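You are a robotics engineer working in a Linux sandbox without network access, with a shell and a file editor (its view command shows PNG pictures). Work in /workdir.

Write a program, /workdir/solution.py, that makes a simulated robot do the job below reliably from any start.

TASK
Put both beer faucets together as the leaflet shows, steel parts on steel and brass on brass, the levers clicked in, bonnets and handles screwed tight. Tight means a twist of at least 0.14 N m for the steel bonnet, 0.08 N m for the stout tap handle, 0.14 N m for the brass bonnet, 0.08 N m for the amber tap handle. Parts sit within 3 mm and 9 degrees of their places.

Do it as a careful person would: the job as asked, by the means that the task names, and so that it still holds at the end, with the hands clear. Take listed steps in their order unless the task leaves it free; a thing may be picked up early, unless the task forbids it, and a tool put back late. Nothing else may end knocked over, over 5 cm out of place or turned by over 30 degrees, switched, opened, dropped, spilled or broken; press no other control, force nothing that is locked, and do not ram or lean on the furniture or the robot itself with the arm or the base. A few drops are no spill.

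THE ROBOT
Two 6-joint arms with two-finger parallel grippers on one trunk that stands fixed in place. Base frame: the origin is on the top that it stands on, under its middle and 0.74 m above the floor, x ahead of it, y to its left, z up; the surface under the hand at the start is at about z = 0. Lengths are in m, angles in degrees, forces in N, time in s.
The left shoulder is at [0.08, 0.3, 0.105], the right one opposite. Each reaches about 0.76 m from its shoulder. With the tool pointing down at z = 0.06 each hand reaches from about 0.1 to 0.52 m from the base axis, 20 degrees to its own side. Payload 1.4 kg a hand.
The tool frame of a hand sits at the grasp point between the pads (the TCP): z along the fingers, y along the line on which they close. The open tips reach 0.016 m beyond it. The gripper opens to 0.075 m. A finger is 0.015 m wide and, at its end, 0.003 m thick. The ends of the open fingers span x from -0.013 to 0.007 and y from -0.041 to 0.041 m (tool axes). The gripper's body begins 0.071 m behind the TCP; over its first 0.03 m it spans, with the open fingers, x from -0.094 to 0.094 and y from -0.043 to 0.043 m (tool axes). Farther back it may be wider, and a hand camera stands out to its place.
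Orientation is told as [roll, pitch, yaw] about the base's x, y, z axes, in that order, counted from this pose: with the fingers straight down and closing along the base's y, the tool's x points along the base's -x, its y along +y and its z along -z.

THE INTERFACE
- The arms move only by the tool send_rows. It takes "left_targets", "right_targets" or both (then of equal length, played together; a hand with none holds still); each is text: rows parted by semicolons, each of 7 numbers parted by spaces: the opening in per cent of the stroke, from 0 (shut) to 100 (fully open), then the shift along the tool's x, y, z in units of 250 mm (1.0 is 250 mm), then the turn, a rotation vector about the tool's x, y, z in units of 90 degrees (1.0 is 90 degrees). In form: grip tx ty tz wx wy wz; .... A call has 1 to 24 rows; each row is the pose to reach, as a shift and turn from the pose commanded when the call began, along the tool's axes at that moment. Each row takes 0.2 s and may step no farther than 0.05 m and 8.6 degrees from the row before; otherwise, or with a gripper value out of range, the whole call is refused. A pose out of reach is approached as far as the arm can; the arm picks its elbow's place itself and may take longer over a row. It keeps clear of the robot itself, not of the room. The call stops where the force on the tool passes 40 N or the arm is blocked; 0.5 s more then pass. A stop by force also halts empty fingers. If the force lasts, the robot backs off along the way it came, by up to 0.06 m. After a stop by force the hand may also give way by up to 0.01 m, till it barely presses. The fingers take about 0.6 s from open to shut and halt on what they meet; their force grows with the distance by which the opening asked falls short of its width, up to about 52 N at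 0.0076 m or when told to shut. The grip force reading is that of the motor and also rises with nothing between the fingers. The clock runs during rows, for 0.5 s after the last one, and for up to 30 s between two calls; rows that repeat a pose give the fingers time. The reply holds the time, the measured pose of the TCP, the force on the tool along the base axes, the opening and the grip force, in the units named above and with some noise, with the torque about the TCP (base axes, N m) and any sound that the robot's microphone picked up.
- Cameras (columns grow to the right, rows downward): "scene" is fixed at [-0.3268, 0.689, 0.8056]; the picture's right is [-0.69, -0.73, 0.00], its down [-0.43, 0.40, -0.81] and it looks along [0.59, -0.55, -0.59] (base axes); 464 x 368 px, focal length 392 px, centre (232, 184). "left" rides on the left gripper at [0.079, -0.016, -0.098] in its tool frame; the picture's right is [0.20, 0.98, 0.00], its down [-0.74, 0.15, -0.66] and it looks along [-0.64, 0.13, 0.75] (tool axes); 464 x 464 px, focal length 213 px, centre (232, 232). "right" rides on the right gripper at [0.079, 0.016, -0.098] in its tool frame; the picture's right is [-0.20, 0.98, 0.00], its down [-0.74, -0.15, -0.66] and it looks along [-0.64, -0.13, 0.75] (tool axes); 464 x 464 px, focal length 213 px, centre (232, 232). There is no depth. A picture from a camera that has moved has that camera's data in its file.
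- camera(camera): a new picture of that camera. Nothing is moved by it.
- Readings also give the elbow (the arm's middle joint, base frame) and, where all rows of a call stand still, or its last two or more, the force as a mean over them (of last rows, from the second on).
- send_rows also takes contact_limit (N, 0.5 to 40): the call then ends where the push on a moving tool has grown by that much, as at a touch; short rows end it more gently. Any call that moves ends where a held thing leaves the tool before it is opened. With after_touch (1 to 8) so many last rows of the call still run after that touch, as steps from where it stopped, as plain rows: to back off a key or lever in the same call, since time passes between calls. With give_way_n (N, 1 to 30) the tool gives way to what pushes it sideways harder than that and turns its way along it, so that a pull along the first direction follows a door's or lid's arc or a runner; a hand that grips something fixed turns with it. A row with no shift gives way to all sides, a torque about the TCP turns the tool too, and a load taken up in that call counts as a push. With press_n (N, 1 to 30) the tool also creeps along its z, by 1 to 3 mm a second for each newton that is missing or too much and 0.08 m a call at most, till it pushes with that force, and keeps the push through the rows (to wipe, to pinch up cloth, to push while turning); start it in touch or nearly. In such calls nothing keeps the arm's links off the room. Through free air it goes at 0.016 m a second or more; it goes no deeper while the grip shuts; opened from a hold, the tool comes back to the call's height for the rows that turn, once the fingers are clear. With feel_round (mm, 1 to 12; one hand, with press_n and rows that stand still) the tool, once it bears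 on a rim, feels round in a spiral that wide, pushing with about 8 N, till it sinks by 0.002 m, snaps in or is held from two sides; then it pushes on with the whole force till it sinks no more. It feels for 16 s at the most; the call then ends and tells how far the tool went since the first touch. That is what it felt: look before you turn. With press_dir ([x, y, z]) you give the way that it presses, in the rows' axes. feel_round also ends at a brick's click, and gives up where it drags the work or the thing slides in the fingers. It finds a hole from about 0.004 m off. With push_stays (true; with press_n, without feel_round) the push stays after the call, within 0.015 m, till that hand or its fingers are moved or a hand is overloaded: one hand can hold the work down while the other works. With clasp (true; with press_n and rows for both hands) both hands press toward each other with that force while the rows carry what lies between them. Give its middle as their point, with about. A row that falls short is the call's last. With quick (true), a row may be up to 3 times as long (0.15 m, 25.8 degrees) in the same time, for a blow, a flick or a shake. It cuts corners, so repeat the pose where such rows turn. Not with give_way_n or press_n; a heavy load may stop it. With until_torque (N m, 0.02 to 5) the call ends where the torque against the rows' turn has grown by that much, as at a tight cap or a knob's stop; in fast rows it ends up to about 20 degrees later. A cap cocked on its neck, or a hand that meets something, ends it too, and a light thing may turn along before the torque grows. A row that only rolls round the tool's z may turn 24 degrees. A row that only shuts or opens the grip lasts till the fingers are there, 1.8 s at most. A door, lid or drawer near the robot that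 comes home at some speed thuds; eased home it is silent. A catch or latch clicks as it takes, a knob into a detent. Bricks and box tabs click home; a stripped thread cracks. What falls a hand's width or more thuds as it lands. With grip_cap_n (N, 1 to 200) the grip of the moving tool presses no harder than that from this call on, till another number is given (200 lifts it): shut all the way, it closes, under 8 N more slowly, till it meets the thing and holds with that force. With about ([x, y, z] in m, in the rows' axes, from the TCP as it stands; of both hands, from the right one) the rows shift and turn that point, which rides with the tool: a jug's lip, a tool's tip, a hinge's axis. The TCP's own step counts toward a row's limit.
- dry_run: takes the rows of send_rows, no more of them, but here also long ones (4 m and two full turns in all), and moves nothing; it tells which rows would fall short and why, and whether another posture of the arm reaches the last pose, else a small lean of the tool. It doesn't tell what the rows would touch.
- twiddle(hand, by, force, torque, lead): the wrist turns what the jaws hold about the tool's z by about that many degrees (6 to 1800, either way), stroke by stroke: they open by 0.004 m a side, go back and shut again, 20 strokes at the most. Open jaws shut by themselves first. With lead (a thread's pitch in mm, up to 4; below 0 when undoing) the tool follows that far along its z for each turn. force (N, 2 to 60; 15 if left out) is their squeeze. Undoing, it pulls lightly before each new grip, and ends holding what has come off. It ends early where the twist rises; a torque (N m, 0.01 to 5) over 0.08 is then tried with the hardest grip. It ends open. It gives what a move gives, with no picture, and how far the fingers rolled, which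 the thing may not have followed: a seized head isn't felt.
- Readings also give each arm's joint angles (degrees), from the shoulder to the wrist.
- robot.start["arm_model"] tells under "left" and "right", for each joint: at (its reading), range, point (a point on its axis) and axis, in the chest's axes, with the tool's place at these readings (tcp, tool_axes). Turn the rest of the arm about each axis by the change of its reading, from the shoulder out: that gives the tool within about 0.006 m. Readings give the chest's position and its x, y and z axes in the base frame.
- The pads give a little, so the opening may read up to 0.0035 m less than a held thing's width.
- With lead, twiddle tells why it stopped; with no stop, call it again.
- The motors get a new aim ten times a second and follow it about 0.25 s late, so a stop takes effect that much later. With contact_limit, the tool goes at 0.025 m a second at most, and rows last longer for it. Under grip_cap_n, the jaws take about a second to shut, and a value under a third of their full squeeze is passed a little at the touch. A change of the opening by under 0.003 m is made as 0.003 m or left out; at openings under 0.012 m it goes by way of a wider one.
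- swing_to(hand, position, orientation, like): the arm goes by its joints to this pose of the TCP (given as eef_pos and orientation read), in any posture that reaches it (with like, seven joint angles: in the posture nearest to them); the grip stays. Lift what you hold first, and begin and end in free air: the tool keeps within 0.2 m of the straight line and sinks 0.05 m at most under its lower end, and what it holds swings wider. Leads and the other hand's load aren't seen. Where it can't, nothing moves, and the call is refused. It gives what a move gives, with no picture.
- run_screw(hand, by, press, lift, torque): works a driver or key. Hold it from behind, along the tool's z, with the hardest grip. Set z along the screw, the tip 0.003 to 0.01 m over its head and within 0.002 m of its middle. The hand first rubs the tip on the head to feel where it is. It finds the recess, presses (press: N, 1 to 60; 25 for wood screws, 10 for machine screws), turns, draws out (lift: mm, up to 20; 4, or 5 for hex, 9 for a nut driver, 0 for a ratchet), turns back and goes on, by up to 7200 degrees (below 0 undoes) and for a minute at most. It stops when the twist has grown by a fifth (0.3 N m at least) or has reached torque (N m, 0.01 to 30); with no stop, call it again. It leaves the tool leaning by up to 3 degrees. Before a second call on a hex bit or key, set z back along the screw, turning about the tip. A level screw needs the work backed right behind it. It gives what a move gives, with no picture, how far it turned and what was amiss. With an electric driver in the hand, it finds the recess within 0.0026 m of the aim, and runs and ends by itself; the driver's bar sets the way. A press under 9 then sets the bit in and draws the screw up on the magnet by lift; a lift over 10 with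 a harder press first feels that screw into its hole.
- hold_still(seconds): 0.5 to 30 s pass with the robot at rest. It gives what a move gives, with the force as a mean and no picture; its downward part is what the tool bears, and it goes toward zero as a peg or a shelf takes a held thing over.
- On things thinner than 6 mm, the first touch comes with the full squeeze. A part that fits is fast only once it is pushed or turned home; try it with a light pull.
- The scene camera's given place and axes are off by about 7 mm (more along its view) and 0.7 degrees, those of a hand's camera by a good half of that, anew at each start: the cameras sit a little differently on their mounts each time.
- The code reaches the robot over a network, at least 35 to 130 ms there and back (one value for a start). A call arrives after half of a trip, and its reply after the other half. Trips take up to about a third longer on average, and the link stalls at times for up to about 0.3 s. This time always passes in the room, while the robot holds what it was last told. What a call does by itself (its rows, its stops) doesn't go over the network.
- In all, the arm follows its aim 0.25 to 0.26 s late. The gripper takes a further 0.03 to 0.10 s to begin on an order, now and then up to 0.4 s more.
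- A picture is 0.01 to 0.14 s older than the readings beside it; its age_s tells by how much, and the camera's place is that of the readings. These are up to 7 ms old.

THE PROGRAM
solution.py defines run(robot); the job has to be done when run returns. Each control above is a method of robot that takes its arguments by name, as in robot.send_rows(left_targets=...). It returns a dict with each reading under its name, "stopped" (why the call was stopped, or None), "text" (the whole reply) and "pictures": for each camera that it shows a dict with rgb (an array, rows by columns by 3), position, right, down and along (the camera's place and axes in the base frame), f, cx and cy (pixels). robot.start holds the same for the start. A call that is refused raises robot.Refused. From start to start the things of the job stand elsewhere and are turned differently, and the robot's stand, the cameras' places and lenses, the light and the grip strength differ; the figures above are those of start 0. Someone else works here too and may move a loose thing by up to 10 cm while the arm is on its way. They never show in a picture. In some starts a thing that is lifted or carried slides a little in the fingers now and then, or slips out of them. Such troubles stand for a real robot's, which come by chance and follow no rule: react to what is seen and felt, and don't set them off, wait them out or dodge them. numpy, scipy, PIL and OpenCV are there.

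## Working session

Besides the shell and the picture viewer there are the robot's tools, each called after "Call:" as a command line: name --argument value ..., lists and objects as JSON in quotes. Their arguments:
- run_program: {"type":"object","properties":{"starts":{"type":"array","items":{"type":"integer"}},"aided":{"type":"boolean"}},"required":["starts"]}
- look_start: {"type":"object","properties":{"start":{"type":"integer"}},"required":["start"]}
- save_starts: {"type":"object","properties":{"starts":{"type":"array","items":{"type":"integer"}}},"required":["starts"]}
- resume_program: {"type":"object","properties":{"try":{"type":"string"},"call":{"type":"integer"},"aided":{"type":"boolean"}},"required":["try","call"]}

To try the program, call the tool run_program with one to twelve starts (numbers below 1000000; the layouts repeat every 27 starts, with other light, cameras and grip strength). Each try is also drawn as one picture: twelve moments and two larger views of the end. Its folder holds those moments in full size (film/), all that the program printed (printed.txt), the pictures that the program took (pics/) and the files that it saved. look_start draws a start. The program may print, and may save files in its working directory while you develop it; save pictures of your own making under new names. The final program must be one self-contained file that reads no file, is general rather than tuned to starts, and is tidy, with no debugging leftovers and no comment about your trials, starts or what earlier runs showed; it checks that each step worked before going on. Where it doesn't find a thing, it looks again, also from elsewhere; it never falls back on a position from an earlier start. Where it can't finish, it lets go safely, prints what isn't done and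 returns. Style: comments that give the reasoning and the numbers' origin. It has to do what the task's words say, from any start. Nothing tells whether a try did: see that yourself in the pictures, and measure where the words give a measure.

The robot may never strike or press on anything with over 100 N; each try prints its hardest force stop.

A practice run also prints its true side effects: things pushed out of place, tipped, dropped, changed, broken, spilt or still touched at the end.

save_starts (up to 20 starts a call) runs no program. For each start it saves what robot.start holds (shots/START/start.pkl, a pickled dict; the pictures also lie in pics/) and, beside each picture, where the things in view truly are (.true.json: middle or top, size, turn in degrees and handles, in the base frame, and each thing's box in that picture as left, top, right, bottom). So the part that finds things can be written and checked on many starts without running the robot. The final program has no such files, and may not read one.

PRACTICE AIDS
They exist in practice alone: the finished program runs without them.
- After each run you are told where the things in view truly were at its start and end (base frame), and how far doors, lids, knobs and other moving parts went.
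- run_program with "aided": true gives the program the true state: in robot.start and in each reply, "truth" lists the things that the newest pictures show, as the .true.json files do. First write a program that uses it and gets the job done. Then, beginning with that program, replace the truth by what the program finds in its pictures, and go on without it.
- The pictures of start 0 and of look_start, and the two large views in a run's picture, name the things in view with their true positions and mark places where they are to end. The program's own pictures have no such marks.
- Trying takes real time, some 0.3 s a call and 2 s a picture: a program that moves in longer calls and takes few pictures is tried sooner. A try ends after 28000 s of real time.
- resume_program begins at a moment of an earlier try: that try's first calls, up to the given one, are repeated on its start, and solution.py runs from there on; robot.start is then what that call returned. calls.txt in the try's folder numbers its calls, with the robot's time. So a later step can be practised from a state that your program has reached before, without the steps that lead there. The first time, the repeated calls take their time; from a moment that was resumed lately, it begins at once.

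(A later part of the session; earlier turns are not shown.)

```bash
cd /workdir; cat src/j_job.py
```

```text
# ======================================================================================
# The job
# ======================================================================================

# Where to try next when a part catches on the mouth (mm; first along the hand's facing,
# the way that its camera judges worst). The fits and their chamfers allow about 1.3 mm.
OFFSETS = np.array([(0, 0), (1.8, 0), (-1.8, 0), (0, 1.8), (0, -1.8), (3.3, 1.2), (-3.3, -1.2),
                    (-2.7, 2), (2.7, -2), (1, 3.4), (-1, -3.4), (5, 0), (-5, 0)]) * MM


class Thread:
    """How a part is screwed on: holds to run it down, and holds for its last, firm turn.

    That turn is made with `grip` and `press` (N), and has to meet `twist` (N m).
    """

    def __init__(self, running_holds, firm_holds, grip, press, twist):
        self.running_holds, self.firm_holds = running_holds, firm_holds
        self.grip, self.press, self.twist = grip, press, twist


THREAD_LENGTH = 1120 * DEG  # both threads take three turns
BONNET_HOLDS = [Hold.from_end(lean * DEG, 4 * MM) for lean in (22, 15, 30)]
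THREADS = {
    # The pads slip on a bonnet at 0.012 N m for each N of grip, which spares its thread.
    BONNET: Thread(BONNET_HOLDS, BONNET_HOLDS, 30, 1.5, 0.18),
    # A lever spins in its seat at about 0.07 N m, which is all that its handle then gets.
    # Each N that presses the ball down adds 0.003 N m; the wrist bears that best held steeply.
    HANDLE: Thread([Hold.from_side(lean * DEG, 65 * MM, 9 * MM) for lean in (60, 50, 70, 85)],
                   [Hold.from_end(lean * DEG, 78 * MM) for lean in (32, 38, 45)], 52, 22, 0.1)}


class Job:
    def __init__(self, robot):
        self.scene = Scene(robot)
        self.room, self.arms = self.scene.room, self.scene.arms
        self.hands = Hands(self.scene)
        self.planner = self.hands.planner
        self.faucets = []

    def look_over(self):
        scene = self.scene
        views = scene.calibrate()
        place, axes = stand_frame(scene.calibration.stand)
        self.faucets = [Faucet("steel", "stout", place + axes @ NECK_RIM),
                        Faucet("brass", "amber", place + axes @ (NECK_RIM * [1, -1, 1]))]
        scene.take_stock(scene.survey(TABLE_SPOTS, views))

    def part_for(self, kind, faucet):
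        owner = {"seat": ("first", "second"), "cup": ("first", "second"), "handle": (faucet.beer,)}
        names = [f"{name} {kind}" for name in owner.get(kind, (faucet.metal,))]
        parts = [part for part in self.scene.parts if part.name in names and part.faucet in (None, faucet)]
        return min(parts, key=lambda part: -1 if part.faucet else np.inf if part.foot is None
                   else level_distance(part.foot, faucet.rim))

    def bring_over(self, faucet, screwed):
        """Carries the part in hand over its faucet. Gives the hand's facing there."""
        hands = self.hands
        arm, part, fitting = hands.arm, hands.part, FITTINGS[hands.part.shape]
        for _ in range(8):
            comfort = self.planner.ways_on(arm, hands.hold, part, faucet, hands.width)
            # The middle of a free range is the surest; a screw wants room to turn clockwise.
            merit = sum(np.roll(np.maximum(comfort, 0), k) for k in range(-2, 9 if screwed else 3))
            k = np.where(comfort > 0, merit * np.sqrt(np.maximum(comfort, 0)), -1).argmax()
            if comfort[k] <= 0:
                break
            tcp, axes = hands.hold.tool(faucet.at(fitting.end + 4 * MM), FACINGS[k])
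            arrived = hands.approach(arm, tcp, axes, (fitting.top - fitting.end + 11 * MM) * UP)
            hands.check_grip()
            if arrived:
                return FACINGS[k]
        raise Trouble(f"the {part.name} can't be brought over the {faucet.metal} faucet")

    def lower(self, faucet, facing):
        """Lowers the part in hand into the neck or over the lever, feeling for the opening."""
        hands = self.hands
        arm, hold, fitting = hands.arm, hands.hold, FITTINGS[hands.part.shape]
        probe = min(7 * MM, fitting.mouth - fitting.end)

        def pose(height):
            return hold.tool(faucet.at(height) + turn(2, facing) @ np.r_[offset, 0], facing)

        def reached():
            return hold.part_pose(arm)[0][2] - faucet.rim[2]

        def sink(height, enough, push):
            # Aiming 2.5 mm too low presses with about 1 N.
            arm.glide(*pose(height - 2.5 * MM), 2 * MM)
            log("sink", offset / MM, turn(2, -facing) @ (hold.part_pose(arm)[0] - faucet.rim) / MM)
            if reached() > enough:
                arm.play(arm.pushing(arm.motors_for(*pose(reached())), -push * UP) + DITHER)
                log("shake", turn(2, -facing) @ (hold.part_pose(arm)[0] - faucet.rim) / MM)
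            return reached() < enough

        for offset in OFFSETS:
            clear = fitting.top if offset is OFFSETS[0] or not offset.any() else fitting.mouth
            arm.glide(*pose(clear + 3.5 * MM), 3 * MM)
            arm.settle(*pose(clear + 3.5 * MM), hold.foot, 0.5 * MM)
            if sink(fitting.mouth - probe, fitting.mouth - 0.55 * probe, 2.5):
                break
            arm.shift(4 * MM * UP)
            hands.check_grip()
        else:
            arm.glide(*pose(fitting.top + 15 * MM))
            raise Trouble(f"the {hands.part.name} won't go on")
        if fitting.end < fitting.mouth - probe:
            offset = OFFSETS[0]
            sink(fitting.end, fitting.end + 2 * MM, 3.5)
        return reached()

    def let_go(self, faucet, height):
        hands = self.hands
        arm, part, hold = hands.arm, hands.part, hands.hold
        hands.forget()
        part.faucet = faucet
        self.scene.put(part, faucet.at(height))
        self.withdraw(arm, hold, hands.width + 10 * MM, faucet)

    def withdraw(self, arm, hold, opening, faucet):
        tcp, axes = arm.pose()
        tops = [part.foot[2] + part.shape.length for part in self.scene.parts if part.faucet is faucet]
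        way = -40 * MM * axes[:, 2] if hold.lean > 40 * DEG else np.maximum(
            max(tops + [faucet.rim[2]]) + 25 * MM - tcp[2], 20 * MM) * unit(UP - axes[:, 2])
        self.hands.back_off(arm, opening, way)

    def regrip(self, part, holds, width, sweep=0.0, force=0 * UP):
        """Sets open jaws round a part on a faucet. Gives the arm, the hold and the free facings.

        They span up to `sweep`, clockwise, and leave the joints room to push with `force`.
        """
        faucet, height, opening = part.faucet, part.foot[2] - part.faucet.rim[2], width + 11 * MM
        for _ in range(8):
            options = []
            for arm in self.arms.values():
                for rank, hold in enumerate(holds):
                    heights = height + np.array([0, 4 * MM] if sweep else [-12 * MM, 15 * MM])
                    comfort = self.planner.at_faucet(arm, hold, faucet, heights, opening, [part.name])
                    aims = arm.pushing(arm.motors_for(*hold.tool(part.foot, FACINGS)), force)
                    comfort[joint_room(aims) < 3 * DEG] = -1
                    facings, ease = best_run(comfort, sweep)
                    nearness = level_distance(arm.pose()[0], faucet.rim) < 0.1
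                    if len(facings) > (3 if sweep else 0):
                        options.append((len(facings) + 5 * ease - rank + 2 * nearness, arm, hold, facings))
            if not options:
                break
            _, arm, hold, facings = max(options, key=lambda option: option[0])
            middle = facings[len(facings) // 2]
            tcp, axes = hold.tool(part.foot, middle)
            if self.hands.approach(arm, tcp, axes, -45 * MM * axes[:, 2], opening):
                arm.glide(tcp, axes)
                arm.settle(tcp, axes, TIP_CORNERS.mean(0), 0.8 * MM)
                if sweep:
                    self.stroke(arm, hold, part.foot, middle, facings[0])
                return arm, hold, facings
        raise Trouble(f"no hand can get at the {part.name} on its faucet")

    def click(self, part):
        """Presses a lever that stands in its neck straight down till it snaps in."""
        faucet, fitting = part.faucet, FITTINGS[LEVER]
        holds = [Hold.from_end(lean * DEG, 45 * MM) for lean in (22, 29, 36)]
        arm, hold, _ = self.regrip(part, holds, 9 * MM)
        self.take_hold(arm, hold, part, 45)
        start, pushes = arm.motors.copy(), [0]
        arm.heard.clear()
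        # The catch takes at 15 to 18 N.
        for push in (8, 12, 15, 18, 21, 24, 28):
            arm.play([arm.pushing(start, -force * UP) for force in np.linspace(pushes[-1], push, 4)])
            pushes.append(push)
            log("push", push, (hold.part_pose(arm)[0] - faucet.rim) / MM, arm.heard[-1])
            if "snap" in "".join(arm.heard):
                break
        clicked = "snap" in "".join(arm.heard)
        arm.relax()
        if clicked:
            self.scene.put(part, faucet.at(fitting.home))
        self.withdraw(arm, hold, 24 * MM, faucet)
        if not clicked:
            raise Trouble(f"the {part.name} didn't click")

    def stroke(self, arm, hold, foot, first, last, force=0 * UP):
        """Swings the hand about a part's axis. Gives the twist (N m) that it ends with."""
        facings = np.linspace(first, last, int(abs(last - first) / (5.5 * DEG)) + 2)[1:]
        arm.trace(*hold.tool(foot, facings), force)
        # The roll joint tells best: it has the least friction, and no push down loads it.
        behind = abs(arm.aim - arm.pushing(arm.motors, force))[5] * STIFFNESS[5]
        return (behind - ROLL_FRICTION) / np.cos(hold.lean)

    def take_hold(self, arm, hold, part, force):
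        """Shuts the jaws on a part on a faucet, which has to be there."""
        faucet, width = part.faucet, width_at(part.shape, hold)
        arm.shut(force)
        if not grips(arm, width):
            self.withdraw(arm, hold, width + 12 * MM, faucet)
            part.faucet = None
            raise Lost(f"the {part.name} has left its faucet", faucet.rim)

    def run_down(self, part, angle):
        """Turns a part down its thread with a light grip, by this angle or till it resists."""
        thread = THREADS[part.shape]
        arm, hold, facings = self.regrip(part, thread.running_holds, 2 * part.shape.radius, 150 * DEG)
        opening = arm.opening
        while True:
            self.take_hold(arm, hold, part, 20)
            twist = self.stroke(arm, hold, part.foot, facings[0], facings[-1], -1.5 * UP)
            angle -= facings[0] - facings[-1]
            log(f"left {angle / DEG:.0f} twist {twist:.2f} width {arm.width / MM:.1f}", arm.heard[-1])
            arm.play([arm.motors_for(*hold.tool(part.foot, facings[-1]))] * 2, opening)
            if angle < 0 or (part.shape is BONNET and twist > 0.15):
                break
            self.stroke(arm, hold, part.foot, facings[-1], facings[0])
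        self.withdraw(arm, hold, opening, part.faucet)

    def tighten(self, part):
        """Gives a part a short firm turn, and gives the twist (N m) that it stood."""
        thread = THREADS[part.shape]
        force = -thread.press * UP
        arm, hold, facings = self.regrip(part, thread.firm_holds, 2 * part.shape.radius, 45 * DEG, force)
        opening = arm.opening
        self.take_hold(arm, hold, part, thread.grip)
        arm.play([arm.pushing(arm.motors, share * force) for share in np.linspace(0, 1, 8)])
        stops = np.linspace(facings[0], facings[-1], 7)
        twists = [self.stroke(arm, hold, part.foot, *ends, force) for ends in zip(stops, stops[1:])]
        log("twists", np.array(twists), f"lean {hold.lean / DEG:.0f}", facings / DEG, arm.force,
            (hold.part_pose(arm)[0] - part.foot) / MM, "".join(arm.heard[-8:]))
        self.withdraw(arm, hold, opening, part.faucet)
        return np.mean(twists[2:])

    def straighten(self, part):
        """Stands a handle upright: its lever stays wherever it is left within some 3 degrees."""
        arm, hold, facings = self.regrip(part, THREADS[HANDLE].running_holds, 2 * HANDLE.radius, 90 * DEG)
        opening = arm.opening
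        # The jaws centre it along one line at a time.
        for before, facing in (facings[[0, 0]], facings[[0, -1]]):
            self.stroke(arm, hold, part.foot, before, facing)
            self.take_hold(arm, hold, part, 15)
            arm.settle(*hold.tool(part.foot, facing), TIP_CORNERS.mean(0), 0.6 * MM)
            arm.open(opening)
            hook("straight", self, part)
        self.withdraw(arm, hold, opening, part.faucet)

    def screw(self, part):
        """Screws a part that stands on its thread tight."""
        thread, faucet, fitting = THREADS[part.shape], part.faucet, FITTINGS[part.shape]
        self.scene.put(part, faucet.at((fitting.end + fitting.home) / 2))
        for angle in (THREAD_LENGTH, np.pi, 2 * np.pi, THREAD_LENGTH):
            self.run_down(part, angle)
            self.scene.put(part, faucet.at(fitting.home))
            twist = self.tighten(part)
            if twist > thread.twist:
                break
        else:
            raise Trouble(f"the {part.name} won't come tight")
        if part.shape is HANDLE:
            self.straighten(part)

    def place(self, part, faucet):
        self.hands.fetch(part, faucet)
        fitting = FITTINGS[part.shape]
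        facing = self.bring_over(faucet, part.shape is HANDLE)
        hook("over", self, faucet)
        self.lower(faucet, facing)
        if part.shape is HANDLE:
            self.start_thread(faucet, facing)
        self.let_go(faucet, fitting.end if part.shape in (LEVER, BONNET, HANDLE) else fitting.home)

    def start_thread(self, faucet, facing):
        """Turns the handle in hand as far as there is room, so that it stands when let go."""
        hands = self.hands
        comfort = self.planner.ways_on(hands.arm, hands.hold, hands.part, faucet, hands.width)
        ahead = np.roll(comfort, -1 - abs(FACINGS - facing).argmin())[::-1]
        room = np.argmin(np.r_[ahead[1:9] > 0.12, False]) * 7.5 * DEG
        self.stroke(hands.arm, hands.hold, faucet.at(FITTINGS[HANDLE].end), facing, facing - room, -2 * UP)

    def fit(self, kind, faucet):
        scene = self.scene
        for attempt in range(6):
            part = self.part_for(kind, faucet)
            try:
                if part.faucet is None:
                    if part.foot is None:
                        scene.take_stock(scene.survey(TABLE_SPOTS))
                    self.place(part, faucet)
                if kind == "lever":
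                    self.click(part)
                if part.shape in THREADS:
                    self.screw(part)
                return
            except Lost as lost:
                log(lost)
                scene.put(part, None)
                scene.look_round(lost.place)
        raise Trouble("too many attempts")


def best_run(comfort, sweep):
    """The longest clockwise run of free FACINGS within `sweep`, and its least comfort."""
    count = round(sweep / (7.5 * DEG)) + 1
    runs = [np.roll(comfort[::-1], k + 1)[:count] for k in range(len(comfort))]
    runs = [run[:np.argmin(np.r_[run > 0.12, False])] for run in runs]
    k = max(range(len(runs)), key=lambda k: (len(runs[k]), runs[k].min(initial=1), runs[k].sum()))
    return FACINGS[k] - 7.5 * DEG * np.arange(len(runs[k])), runs[k].min(initial=1)


def width_at(shape, hold):
    """How wide a part is where the pads take it."""
    return 2 * shape.radius_at(hold.gap() + np.arange(0, 15, 3) * MM).max()
```

```bash
cd /workdir; cat src/a_kin.py src/d_arm.py
```

```text
import copy
import re

import cv2
import numpy as np
from scipy.optimize import least_squares
from scipy.spatial.transform import Rotation

MM, DEG = 1e-3, np.pi / 180
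UP = np.array([0.0, 0.0, 1.0])


# ======================================================================================
# Geometry
# ======================================================================================

def unit(v):
    return v / np.linalg.norm(v, axis=-1, keepdims=True)


def turn(axis, angle):
    """Rotation matrices about the x (0), y (1) or z (2) axis; angle may be an array."""
    cos, sin = np.cos(angle), np.sin(angle)
    i, j = (axis + 1) % 3, (axis + 2) % 3
    m = np.zeros(np.shape(angle) + (3, 3))
    m[..., axis, axis] = 1
    m[..., i, i] = m[..., j, j] = cos
    m[..., j, i], m[..., i, j] = sin, -sin
    return m


def from_rotvec(v):
    return Rotation.from_rotvec(v).as_matrix()


def to_rotvec(m):
    return Rotation.from_matrix(m).as_rotvec()


def heading(angle):
    """Level unit vectors at these angles from the base's x."""
    return np.stack([np.cos(angle), np.sin(angle), np.zeros(np.shape(angle))], -1)


def azimuth(v):
    return np.arctan2(v[..., 1], v[..., 0])


def wrap(angle):
    return (angle + np.pi) % (2 * np.pi) - np.pi


def level_distance(a, b):
    return np.linalg.norm((np.asarray(a) - b)[..., :2], axis=-1)


FINGERS_DOWN = np.diag([-1.0, 1.0, -1.0])


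def tool_axes(facing, lean, bank=0.0):
    """Tool axes with the fingers leaning from straight down toward the azimuth `facing`.

    The hand camera trails behind; the jaws close along a level line unless banked.
    """
    return turn(2, facing) @ turn(0, bank) @ turn(1, -np.asarray(lean)) @ FINGERS_DOWN


# ======================================================================================
# Arm kinematics. Lengths and ranges are those of robot.start["arm_model"]; `side` is +1
# for the left arm and -1 for its mirror image, the right one.
# ======================================================================================

UPPER_ARM, FOREARM, ELBOW_BEND, WRIST = 0.264, 0.2522, 13.76 * DEG, 0.074
TCP_FROM_WRIST = np.array([0.044, 0.0, 0.1662])
JOINT_MIN = np.array([-148, -88, 2, -88, 2, -118]) * DEG
JOINT_MAX = np.array([173, 118, 175, 88, 178, 118]) * DEG


def arm_foot(side):
    return np.array([0.06, 0.3 * side, 0.105])


def chain(side, q):
    """Joint places (shoulder, elbow, wrist pitch, wrist yaw), TCP and tool axes for q."""
    yaw = turn(2, -side * q[..., 0])
    shoulder = arm_foot(side) + 0.02 * yaw[..., 0]
    elbow = shoulder + UPPER_ARM * (yaw @ turn(1, q[..., 1]))[..., 2]
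    pitch = elbow + FOREARM * (yaw @ turn(1, q[..., 1] + q[..., 2] - ELBOW_BEND))[..., 2]
    link = yaw @ turn(1, q[..., 1] + q[..., 2] + q[..., 3])
    wrist = pitch + WRIST * link[..., 2]
    axes = link @ turn(0, -side * (q[..., 4] - np.pi / 2)) @ turn(2, -side * q[..., 5])
    return (shoulder, elbow, pitch, wrist), wrist + axes @ TCP_FROM_WRIST, axes


def forward(side, q):
    return chain(side, np.asarray(q))[1:]


def inverse(side, tcp, axes):
    """Joint angles for tool poses (elbow up); NaN where the arm is too short."""
    wrist = tcp - axes @ TCP_FROM_WRIST - arm_foot(side)
    yaw = azimuth(wrist)
    local = turn(2, -yaw) @ axes
    sway = np.arcsin(np.clip(-local[..., 1, 2], -1, 1))
    pitch = np.arctan2(local[..., 0, 2], local[..., 2, 2]) % (2 * np.pi)
    rest = turn(0, -sway) @ turn(1, -pitch) @ local
    roll = np.arctan2(rest[..., 1, 0], rest[..., 0, 0])
    out = np.hypot(wrist[..., 0], wrist[..., 1]) - 0.02 - WRIST * np.sin(pitch)
    up = wrist[..., 2] - WRIST * np.cos(pitch)
    cos = (out**2 + up**2 - UPPER_ARM**2 - FOREARM**2) / (2 * UPPER_ARM * FOREARM)
    bend = np.arccos(np.where(abs(cos) <= 1, cos, np.nan))
    shoulder = np.arctan2(out, up) - np.arctan2(FOREARM * np.sin(bend),
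                                                UPPER_ARM + FOREARM * np.cos(bend))
    elbow = bend + ELBOW_BEND
    return np.stack([-side * yaw, shoulder, elbow, pitch - shoulder - elbow,
                     np.pi / 2 - side * sway, -side * roll], -1)


def joint_room(q):
    """How far the nearest joint is from its end; negative where q can't be reached."""
    return np.nan_to_num(np.minimum(q - JOINT_MIN, JOINT_MAX - q).min(-1), nan=-1.0)


# The links give under their own weight beyond the motors' encoders. Link masses (kg) are
# rough; the give per N m of each joint is scaled to them by camera measurement.
LINK_MASS = (1.4, 1.0, 0.45, 0.9)
JOINT_GIVE = np.array([0.0, 0.045, 0.11, 0.48, 1.0, 0.0]) * DEG


def sag(side, q):
    """Angles by which gravity turns the links beyond their motors."""
    joints, _, axes = chain(side, q)
    yaw = turn(2, -side * q[..., 0])
    sway_axis = -side * (yaw @ turn(1, q[..., 1] + q[..., 2] + q[..., 3]))[..., 0]
    masses = [(a + b) / 2 for a, b in zip(joints, joints[1:])] + [joints[3] + 0.06 * axes[..., 2]]
    torque = np.zeros(q.shape)
    for j, axis in enumerate([yaw[..., 1]] * 3 + [sway_axis]):
        moment = sum(kg * (at - joints[j]) for kg, at in zip(LINK_MASS[j:], masses[j:]))
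        torque[..., j + 1] = 9.81 * (moment[..., 0] * axis[..., 1] - moment[..., 1] * axis[..., 0])
    return JOINT_GIVE * torque


def camera_mount(side, error=np.zeros(6)):
    """A hand camera's place and axes (right, down, along) in the tool frame.

    `error` is its shift and turn from the nominal mount that the interface states.
    """
    along = unit(np.array([-0.643, 0.1332 * side, 0.7541]))
    right = unit(np.array([along[1], -along[0], 0.0]))
    axes = np.stack([right, np.cross(along, right), along], 1)
    return np.array([0.0786, -0.0163 * side, -0.098]) + error[:3], from_rotvec(error[3:]) @ axes


# ======================================================================================
# One arm: its calibrated model, its moves and its camera
# ======================================================================================

STROKE = 0.075
ROW_SHIFT, ROW_TURN = 0.04, 8 * DEG  # a little under the interface's limits for one row

# What self-calibration estimates for each arm, and how large each error may be: the
# camera's mount (shift, turn), the joints' zeros, the foot (shift, tilt), the links' give.
MOUNT, ZEROS, FOOT_SHIFT, FOOT_TILT, GIVE = (slice(0, 6), slice(6, 12), slice(12, 15),
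                                             slice(15, 17), slice(17, 23))
ERROR_SPREAD = np.r_[[4 * MM] * 3, [0.4 * DEG] * 3, [2 * DEG] * 6, [2.5 * MM] * 3,
                     [1 * DEG] * 2, [0.1] * 6]
# Half the play in each gear: a link trails its motor by this much. What then remains
# unexplained in a single pose is JOINT_NOISE.
PLAY = np.array([0.125, 0.03, 0.02, 0.02, 0.045, 0.025]) * DEG
JOINT_NOISE = np.array([0.07, 0.025, 0.03, 0.035, 0.035, 0.025]) * DEG
# Friction holds a motor this far short of its aim.
FRICTION = np.array([0.25, 0.42, 0.42, 0.36, 0.38, 0.25]) * DEG
# A swing that dies away leaves each joint in the middle of its friction band.
DITHER = np.outer([1, -1, 0.9, -0.8, 0.7, -0.6, 0.4, 0], [0.7, 1, -1, 1, -1, 0.7]) * 0.55 * DEG
STIFFNESS = np.array([80.0, 80.0, 80.0, 10.0, 10.0, 10.0])  # N m per radian behind the aim
ROLL_FRICTION = 0.066  # N m that the roll joint needs to turn an empty hand
NO_LOAD = np.zeros((0, 4))


class Trouble(Exception):
    """A step went wrong; the caller may try again another way."""


def true_pose(side, motors, errors, trail=0.0):
    """Where the tool truly is at these motor angles."""
    q = motors + errors[ZEROS] + sag(side, motors) * (1 + errors[GIVE]) + trail
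    tcp, axes = forward(side, q)
    tilt, foot = from_rotvec(np.r_[errors[FOOT_TILT], 0]), arm_foot(side) * [1, 1, 0]
    return (tcp - foot) @ tilt.T + foot + errors[FOOT_SHIFT], tilt @ axes


def true_camera(side, motors, errors, trail=0.0):
    tcp, axes = true_pose(side, motors, errors, trail)
    place, turned = camera_mount(side, errors[MOUNT])
    return tcp + axes @ place, axes @ turned


class Arm:
    def __init__(self, robot, side):
        self.robot, self.side = robot, side
        self.name = "left" if side > 0 else "right"
        self.errors = np.zeros(len(ERROR_SPREAD))
        self.trail = np.zeros(6)
        self.motors = None
        self.read(robot.start)
        self.aim = self.motors.copy()
        self.opening = STROKE
        self.refused = np.zeros((0, 6))  # postures in which the robot would meet itself
        self.load = NO_LOAD  # balls that cover a held thing, in the tool frame
        self.heard = []

    def read(self, reply):
        told = Rotation.from_euler("xyz", reply[self.name + "_orientation"], degrees=True)
        motors = inverse(self.side, np.array(reply[self.name + "_eef_pos"], float),
                         told.as_matrix() @ FINGERS_DOWN)
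        if not np.isfinite(motors).all():
            motors = np.delete(reply[self.name + "_joint angles"], 2) * DEG
        if self.motors is not None:
            self.trail = np.clip(self.trail - (motors - self.motors), -PLAY, PLAY)
        self.motors, self.reply = motors, reply
        self.width = reply[self.name + "_grip_width"]
        self.force = np.array(reply[self.name + "_wrist_force"], float)

    def pose(self):
        return true_pose(self.side, self.motors, self.errors, self.trail)

    def motors_for(self, tcp, axes):
        """Motor angles that truly bring the tool to these poses; NaN where out of reach."""
        tilt = from_rotvec(np.r_[self.errors[FOOT_TILT], 0])
        foot = arm_foot(self.side) * [1, 1, 0]
        q = inverse(self.side, (tcp - foot - self.errors[FOOT_SHIFT]) @ tilt + foot, tilt.T @ axes)
        q = q - self.errors[ZEROS]
        return q - sag(self.side, q - sag(self.side, q)) * (1 + self.errors[GIVE])

    def rows(self, aims):
        origin, origin_axes = forward(self.side, self.aim)
        tcps, axes = forward(self.side, aims)
        turns = to_rotvec(origin_axes.T @ axes)
        for k in range(1, len(turns)):
            if np.linalg.norm(turns[k] - turns[k - 1]) > np.pi:  # go on past half a turn
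                turns[k] -= 2 * np.pi * unit(turns[k])
        rows = np.c_[np.full(len(aims), 100 * np.clip(self.opening / STROKE, 0, 1)),
                     (tcps - origin) @ origin_axes / 0.25, turns / (np.pi / 2)]
        return {self.name + "_targets": "; ".join(" ".join(f"{value:.6f}" for value in row)
                                                  for row in rows)}

    def balks_at(self, path):
        """The first posture on this path that the robot would refuse to take, or None."""
        knots = np.r_[[self.aim], path]
        lengths = np.r_[0, np.cumsum(abs(np.diff(knots, axis=0)).max(1) + 1e-6)]
        count = int(np.clip(lengths[-1] / (6 * DEG), 1, 24 - len(path)))
        stops = np.union1d(np.linspace(0, lengths[-1], count + 1), lengths)[1:]
        aims = np.stack([np.interp(stops, lengths, joint) for joint in knots.T], 1)
        try:
            row = re.search(r"fall short: row (\d+)", self.robot.dry_run(**self.rows(aims))["text"])
        except self.robot.Refused:
            return None  # too long to be tried at once; the move itself will tell
        return aims[int(row.group(1)) - 1] if row else None

    def play(self, aims, opening=None, **options):
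        """Sends motor aims as rows, one each. Gives the reason for a stop, or None."""
        aims = np.atleast_2d(aims)
        if opening is not None:
            self.opening = opening
        for first in range(0, len(aims), 24):
            batch = aims[first:first + 24]
            try:
                reply = self.robot.send_rows(**self.rows(batch), **options)
            except self.robot.Refused as refusal:
                raise Trouble(f"a move was refused ({refusal})") from refusal
            for aim in batch:
                # Follow each motor through its friction to know on which side the play lies.
                motors = np.clip(self.motors, aim - FRICTION, aim + FRICTION)
                self.trail = np.clip(self.trail - (motors - self.motors), -PLAY, PLAY)
                self.motors = motors
            self.read(reply)
            self.heard.append(str(reply.get("heard", "")))
            fell_short = next((key for key in reply if "out of reach" in key), None)
            if reply["stopped"] or fell_short:
                self.aim = self.motors.copy()
                return reply["stopped"] or fell_short
            self.aim = batch[-1].copy()
        return None

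    def follow(self, path, opening=None, pace=1.0, rest=1, **options):
        """Moves through these motor angles, in rows no longer than `pace` times the limit."""
        aims, last = [], self.aim
        for goal in np.atleast_2d(path):
            tcps, axes = forward(self.side, np.linspace(last, goal, 21))
            turns = np.linalg.norm(to_rotvec(axes[:-1].transpose(0, 2, 1) @ axes[1:]), axis=1)
            shifts = np.linalg.norm(np.diff(tcps, axis=0), axis=1)
            count = int(np.ceil(20 * max(shifts.max() / ROW_SHIFT, turns.max() / ROW_TURN) / pace))
            aims += list(np.linspace(last, goal, max(count, 1) + 1)[1:])
            last = goal
        return self.play(aims + [last] * rest, opening, **options)

    def pushing(self, motors, force):
        """Aims that make the fingertips push with this force (a vector) at these motor angles."""
        tcps, axes = forward(self.side, motors[..., None, :] + 1e-6 * np.eye(7, 6, -1))
        work = (tcps + 0.015 * axes[..., 2]) @ force
        return motors + (work[..., 1:] - work[..., :1]) / 1e-6 / STIFFNESS

    def trace(self, tcps, axes, force=0 * UP):
        """Moves through close poses, each motor's aim leading by as much as friction holds it."""
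        path = self.motors_for(tcps, axes)
        lead = FRICTION * np.clip(np.diff(np.r_[[self.motors], path], axis=0) / (0.04 * DEG), -1, 1)
        aims = self.pushing(path, force) + lead
        if joint_room(aims).min() < 0:
            raise Trouble("a pose is out of reach")
        stop = self.play(aims)
        if stop:
            raise Trouble(f"the {self.name} hand was stopped: {stop}")

    def glide(self, tcp, axes, step=4 * MM):
        """Moves along a straight line, by `step` (and 0.6 degrees for each mm of it) a row."""
        start, start_axes = true_pose(self.side, self.motors, self.errors)
        spin = to_rotvec(axes @ start_axes.T)
        count = int(max(np.linalg.norm(tcp - start), np.linalg.norm(spin) / DEG / 0.6 * MM) / step) + 1
        share = np.arange(1, count + 1)[:, None] / count
        self.trace(start + share * (tcp - start), from_rotvec(share * spin) @ start_axes)

    def shift(self, way):
        tcp, axes = self.pose()
        self.glide(tcp + way, axes)

    def settle(self, tcp, axes, point, tolerance):
        """Shakes the joints loose till a point of the tool frame is where this pose puts it."""
        goal, bias = self.motors_for(tcp, axes), np.zeros(6)
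        for attempt in range(6):
            now, now_axes = self.pose()
            if np.linalg.norm((now - tcp + (now_axes - axes) @ point) * [1, 1, 0.5]) < tolerance:
                break
            if attempt:
                bias -= 0.5 * (self.motors - goal)
            self.play(goal + bias + DITHER * (-1)**attempt)

    def relax(self):
        """Takes the push off whatever the hand touches, so that it won't jump when let go."""
        self.follow([self.motors], pace=0.5)

    def open(self, opening):
        self.play([self.aim] * 2, opening)

    def shut(self, force):
        self.play([self.aim] * 2, 0.0, grip_cap_n=force)

    def look(self):
        """A new picture of the hand camera, posed by the calibrated model."""
        return self.posed(self.robot.camera(camera=self.name)["pictures"][self.name])

    def posed(self, picture):
        view = View(picture)
        view.side, view.motors, view.trail = self.side, self.motors.copy(), self.trail.copy()
        view.opening = self.width
        return self.repose(view)

    def repose(self, view):
        view.place, view.axes = true_camera(self.side, view.motors, self.errors, view.trail)
        view.blocked = gripper_mask(view, camera_mount(self.side, self.errors[MOUNT]), view.opening)
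        return view


# ======================================================================================
# The room: what stands where, and paths that keep clear of it
# ======================================================================================

LITTER = 30 * MM  # nothing loose is higher than a lying handle (28 mm)


class Room:
    def __init__(self, arms):
        self.arms = arms
        self.solids = {}
        self.place_robot()
        self.random = np.random.default_rng(0)

    def place_robot(self):
        self.solids["robot"] = MAST + [
            solid for side, arm in self.arms.items()
            for solid in foot_solids((arm_foot(side) + arm.errors[FOOT_SHIFT]) * [1, 1, 0])]

    def distance(self, points, ignore=(), beyond=0.05):
        """Distance of points from the nearest solid; exact only up to `beyond`."""
        flat = points.reshape(-1, 3)
        nearest = np.full(len(flat), beyond + 0.1)
        for name, solids in self.solids.items():
            for solid in solids if name not in ignore else ():
                extent = (abs(solid.axes) @ solid.half[[0, -2, -1]]) + solid.pad + beyond
                near = np.flatnonzero(abs(flat[:, 0] - solid.middle[0]) < extent[0])
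                near = near[(abs(flat[near, 1:] - solid.middle[1:]) < extent[1:]).all(1)]
                nearest[near] = np.minimum(nearest[near], solid.distance(flat[near]))
        return nearest.reshape(points.shape[:-1])

    def balls(self, arm, motors, opening=None, load=None):
        hand = hand_balls(arm.side, max(arm.opening, arm.width) if opening is None else opening)
        hand = np.concatenate([hand, arm.load if load is None else load])
        tcp, axes = true_pose(arm.side, motors, arm.errors)
        links, radii = link_balls(arm.side, motors)
        places = tcp[..., None, :] + hand[:, :3] @ axes.swapaxes(-1, -2)
        return np.concatenate([links, places], -2), np.r_[radii, hand[:, 3]]

    def clearance(self, arm, motors, opening=None, load=None, ignore=(), working=False):
        """The least gap between the arm, with what it holds, and all else, for each posture.

        On its way the arm keeps above whatever may lie about. While `working` its fingertips
        may reach the table, and the other arm is taken to be out of the way.
        """
        motors = np.atleast_2d(motors)
        gaps = np.full(len(motors), -1.0)
        usable = joint_room(motors) > 0.7 * DEG
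        if not usable.any():
            return gaps
        places, radii = self.balls(arm, motors[usable], opening, load)
        # The upper arm stands on its foot, so it counts only as an obstacle for the hand.
        upper, lower, hand = slice(0, 4), slice(4, None), slice(8, None)
        floor = np.where(radii < 5 * MM, -5 * MM, 0) if working else np.full(len(radii), LITTER)
        gap = np.minimum(self.distance(places[:, lower], ignore, 0.09),
                         places[:, lower, 2] - floor[lower])
        own = np.linalg.norm(places[:, hand, None] - places[:, None, upper], axis=-1)
        gap = np.minimum((gap - radii[lower]).min(1),
                         (own - radii[hand, None] - radii[upper]).min((1, 2)))
        for posture in arm.refused:
            gap = np.minimum(gap, 0.25 * (np.linalg.norm(motors[usable] - posture, axis=1) - 5 * DEG))
        other = self.arms[-arm.side]
        theirs, their_radii = self.balls(other, other.motors)
        if working:
            theirs, their_radii = theirs[:1], their_radii[:1]
        squares = ((places**2).sum(-1)[..., None] + (theirs**2).sum(-1) - 2 * places @ theirs.T)
        apart = (np.sqrt(np.maximum(squares, 0)) - their_radii).min(-1) - radii
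        # The robot keeps its arms apart by itself, and would cut a move short to do so.
        gaps[usable] = np.minimum(gap, apart.min(1) - 0.015)
        return gaps

    def route(self, arm, goal, margin=0.015):
        """Way points in motor angles from the arm's place to the goal (RRT-Connect)."""
        ends = np.clip([arm.aim, goal], JOINT_MIN + 1 * DEG, JOINT_MAX - 1 * DEG)
        # An end that lies close to something may be left no closer than it is.
        end_gaps = np.minimum(self.clearance(arm, ends), margin) - 1.5 * MM

        def free(a, b):
            steps = np.linspace(a, b, int(abs(b - a).max() / (1.5 * DEG)) + 2)
            away = abs(steps[:, None] - ends).max(-1)
            needed = np.minimum(end_gaps + 0.05 * np.maximum(away - 2 * DEG, 0), margin).min(1)
            return all((self.clearance(arm, steps[k::4]) >= needed[k::4]).all()
                       for k in (2, 0, 1, 3) if k < len(steps))

        if free(*ends):
            return [goal]
        trees = [([end], [None]) for end in ends]
        low = np.maximum(np.minimum(ends.min(0), [-20 * DEG] * 6) - 25 * DEG, JOINT_MIN)
        high = np.minimum(ends.max(0) + 25 * DEG, JOINT_MAX)
        low[2:5] = np.maximum(ends.min(0)[2:5] - 45 * DEG, JOINT_MIN[2:5])
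        for attempt in range(1500):
            target = self.random.uniform(low, high)
            reached = []
            for nodes, parents in trees if attempt % 2 else trees[::-1]:
                nearest = int(np.linalg.norm(np.array(nodes) - target, axis=1).argmin())
                if not reached:
                    way = target - nodes[nearest]
                    stride = self.random.uniform(5, 30) * DEG
                    target = nodes[nearest] + way * min(1, stride / abs(way).max())
                if not free(nodes[nearest], target):
                    break
                nodes.append(target)
                parents.append(nearest)
                reached.append(target)
            if len(reached) == 2:
                break
        else:
            raise Trouble("no free way for the arm")
        halves = []
        for nodes, parents in trees:
            at, half = len(nodes) - 1, []
            while at is not None:
                half.append(nodes[at])
                at = parents[at]
            halves.append(half)
        path, short = halves[0][::-1] + halves[1][1:], []
        while len(path) > 1:
            skip = next(k for k in range(len(path) - 1, 0, -1) if k == 1 or free(path[0], path[k]))
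            path = path[skip:]
            short.append(path[0])
        return short

    def travel(self, arm, goal, opening=None, pace=1.0):
        """Moves to the goal. The robot keeps more room to itself than the balls do, so ask it."""
        if opening is not None:
            arm.opening = opening
        arm.refused = arm.refused[:0]
        try:
            for _ in range(8):
                path = self.route(arm, goal)
                refused = arm.balks_at(path)
                if refused is None:
                    break
                if abs(refused - goal).max() < 4 * DEG:
                    raise Trouble("the arm would meet the robot there")
                arm.refused = np.r_[arm.refused, [refused]]
            else:
                raise Trouble("no way past the robot itself")
        finally:
            arm.refused = arm.refused[:0]
        stop = arm.follow(path, pace=pace)
        if stop:
            raise Trouble(f"the {arm.name} arm was stopped on its way: {stop}")

    def viewpoints(self, arm, target, distances, slants, count=4000, margin=0.02, spot=(232, 125)):
        """Free postures from which the hand camera has the target near a pixel clear of the jaws.

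        `slants` bound the ray's angle from straight down. Gives motor angles and camera places.
        """
        facing = self.random.uniform(-np.pi, np.pi, count)
        slant = self.random.uniform(*slants, count)
        rays = heading(facing) * np.sin(slant)[:, None] - UP * np.cos(slant)[:, None]
        eyes = target - rays * self.random.uniform(*distances, (count, 1))
        place, turned = camera_mount(arm.side, arm.errors[MOUNT])
        in_tool = axes_about(turned @ [(spot[0] - 232) / 213, (spot[1] - 232) / 213, 1])
        spin = self.random.uniform(-np.pi, np.pi, count)
        axes = turn(2, facing) @ turn(1, np.pi - slant) @ turn(2, spin) @ in_tool.T
        motors = arm.motors_for(eyes - axes @ place, axes)
        keep = np.flatnonzero((joint_room(motors) > 4 * DEG) & (abs(motors[:, 4] - np.pi / 2) < 1.15))
        keep = keep[:300]
        keep = keep[self.clearance(arm, motors[keep]) > margin]
        return motors[keep], eyes[keep]

    def in_sight(self, arm, motors, eyes, target, ignore=()):
        """Whether neither a solid nor the arm itself stands between each eye and the target."""
        rays = eyes[:, None] + np.linspace(0.1, 0.93, 16)[:, None] * (target - eyes)[:, None]
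        places, radii = link_balls(arm.side, motors)
        own = np.linalg.norm(rays[:, :, None] - places[:, None, :8], axis=-1) - radii[:8]
        return (self.distance(rays, ignore).min(1) > 2 * MM) & (own.min((1, 2)) > 0)

    def visit(self, arm, postures, merit):
        """Goes to the best of these postures that can be reached; tells whether there was one."""
        for k in np.argsort(-merit)[:4]:
            try:
                self.travel(arm, postures[k])
                return True
            except Trouble:
                continue
        return False

    def park(self, arm):
        """Takes the hand to its own side, above the boards and short of the cards."""
        goal = arm.motors_for(np.array([0.28, 0.36 * arm.side, 0.2]),
                              tool_axes(10 * DEG * arm.side, 30 * DEG))
        if abs(arm.motors - goal).max() > 3 * DEG:
            self.travel(arm, goal)
```

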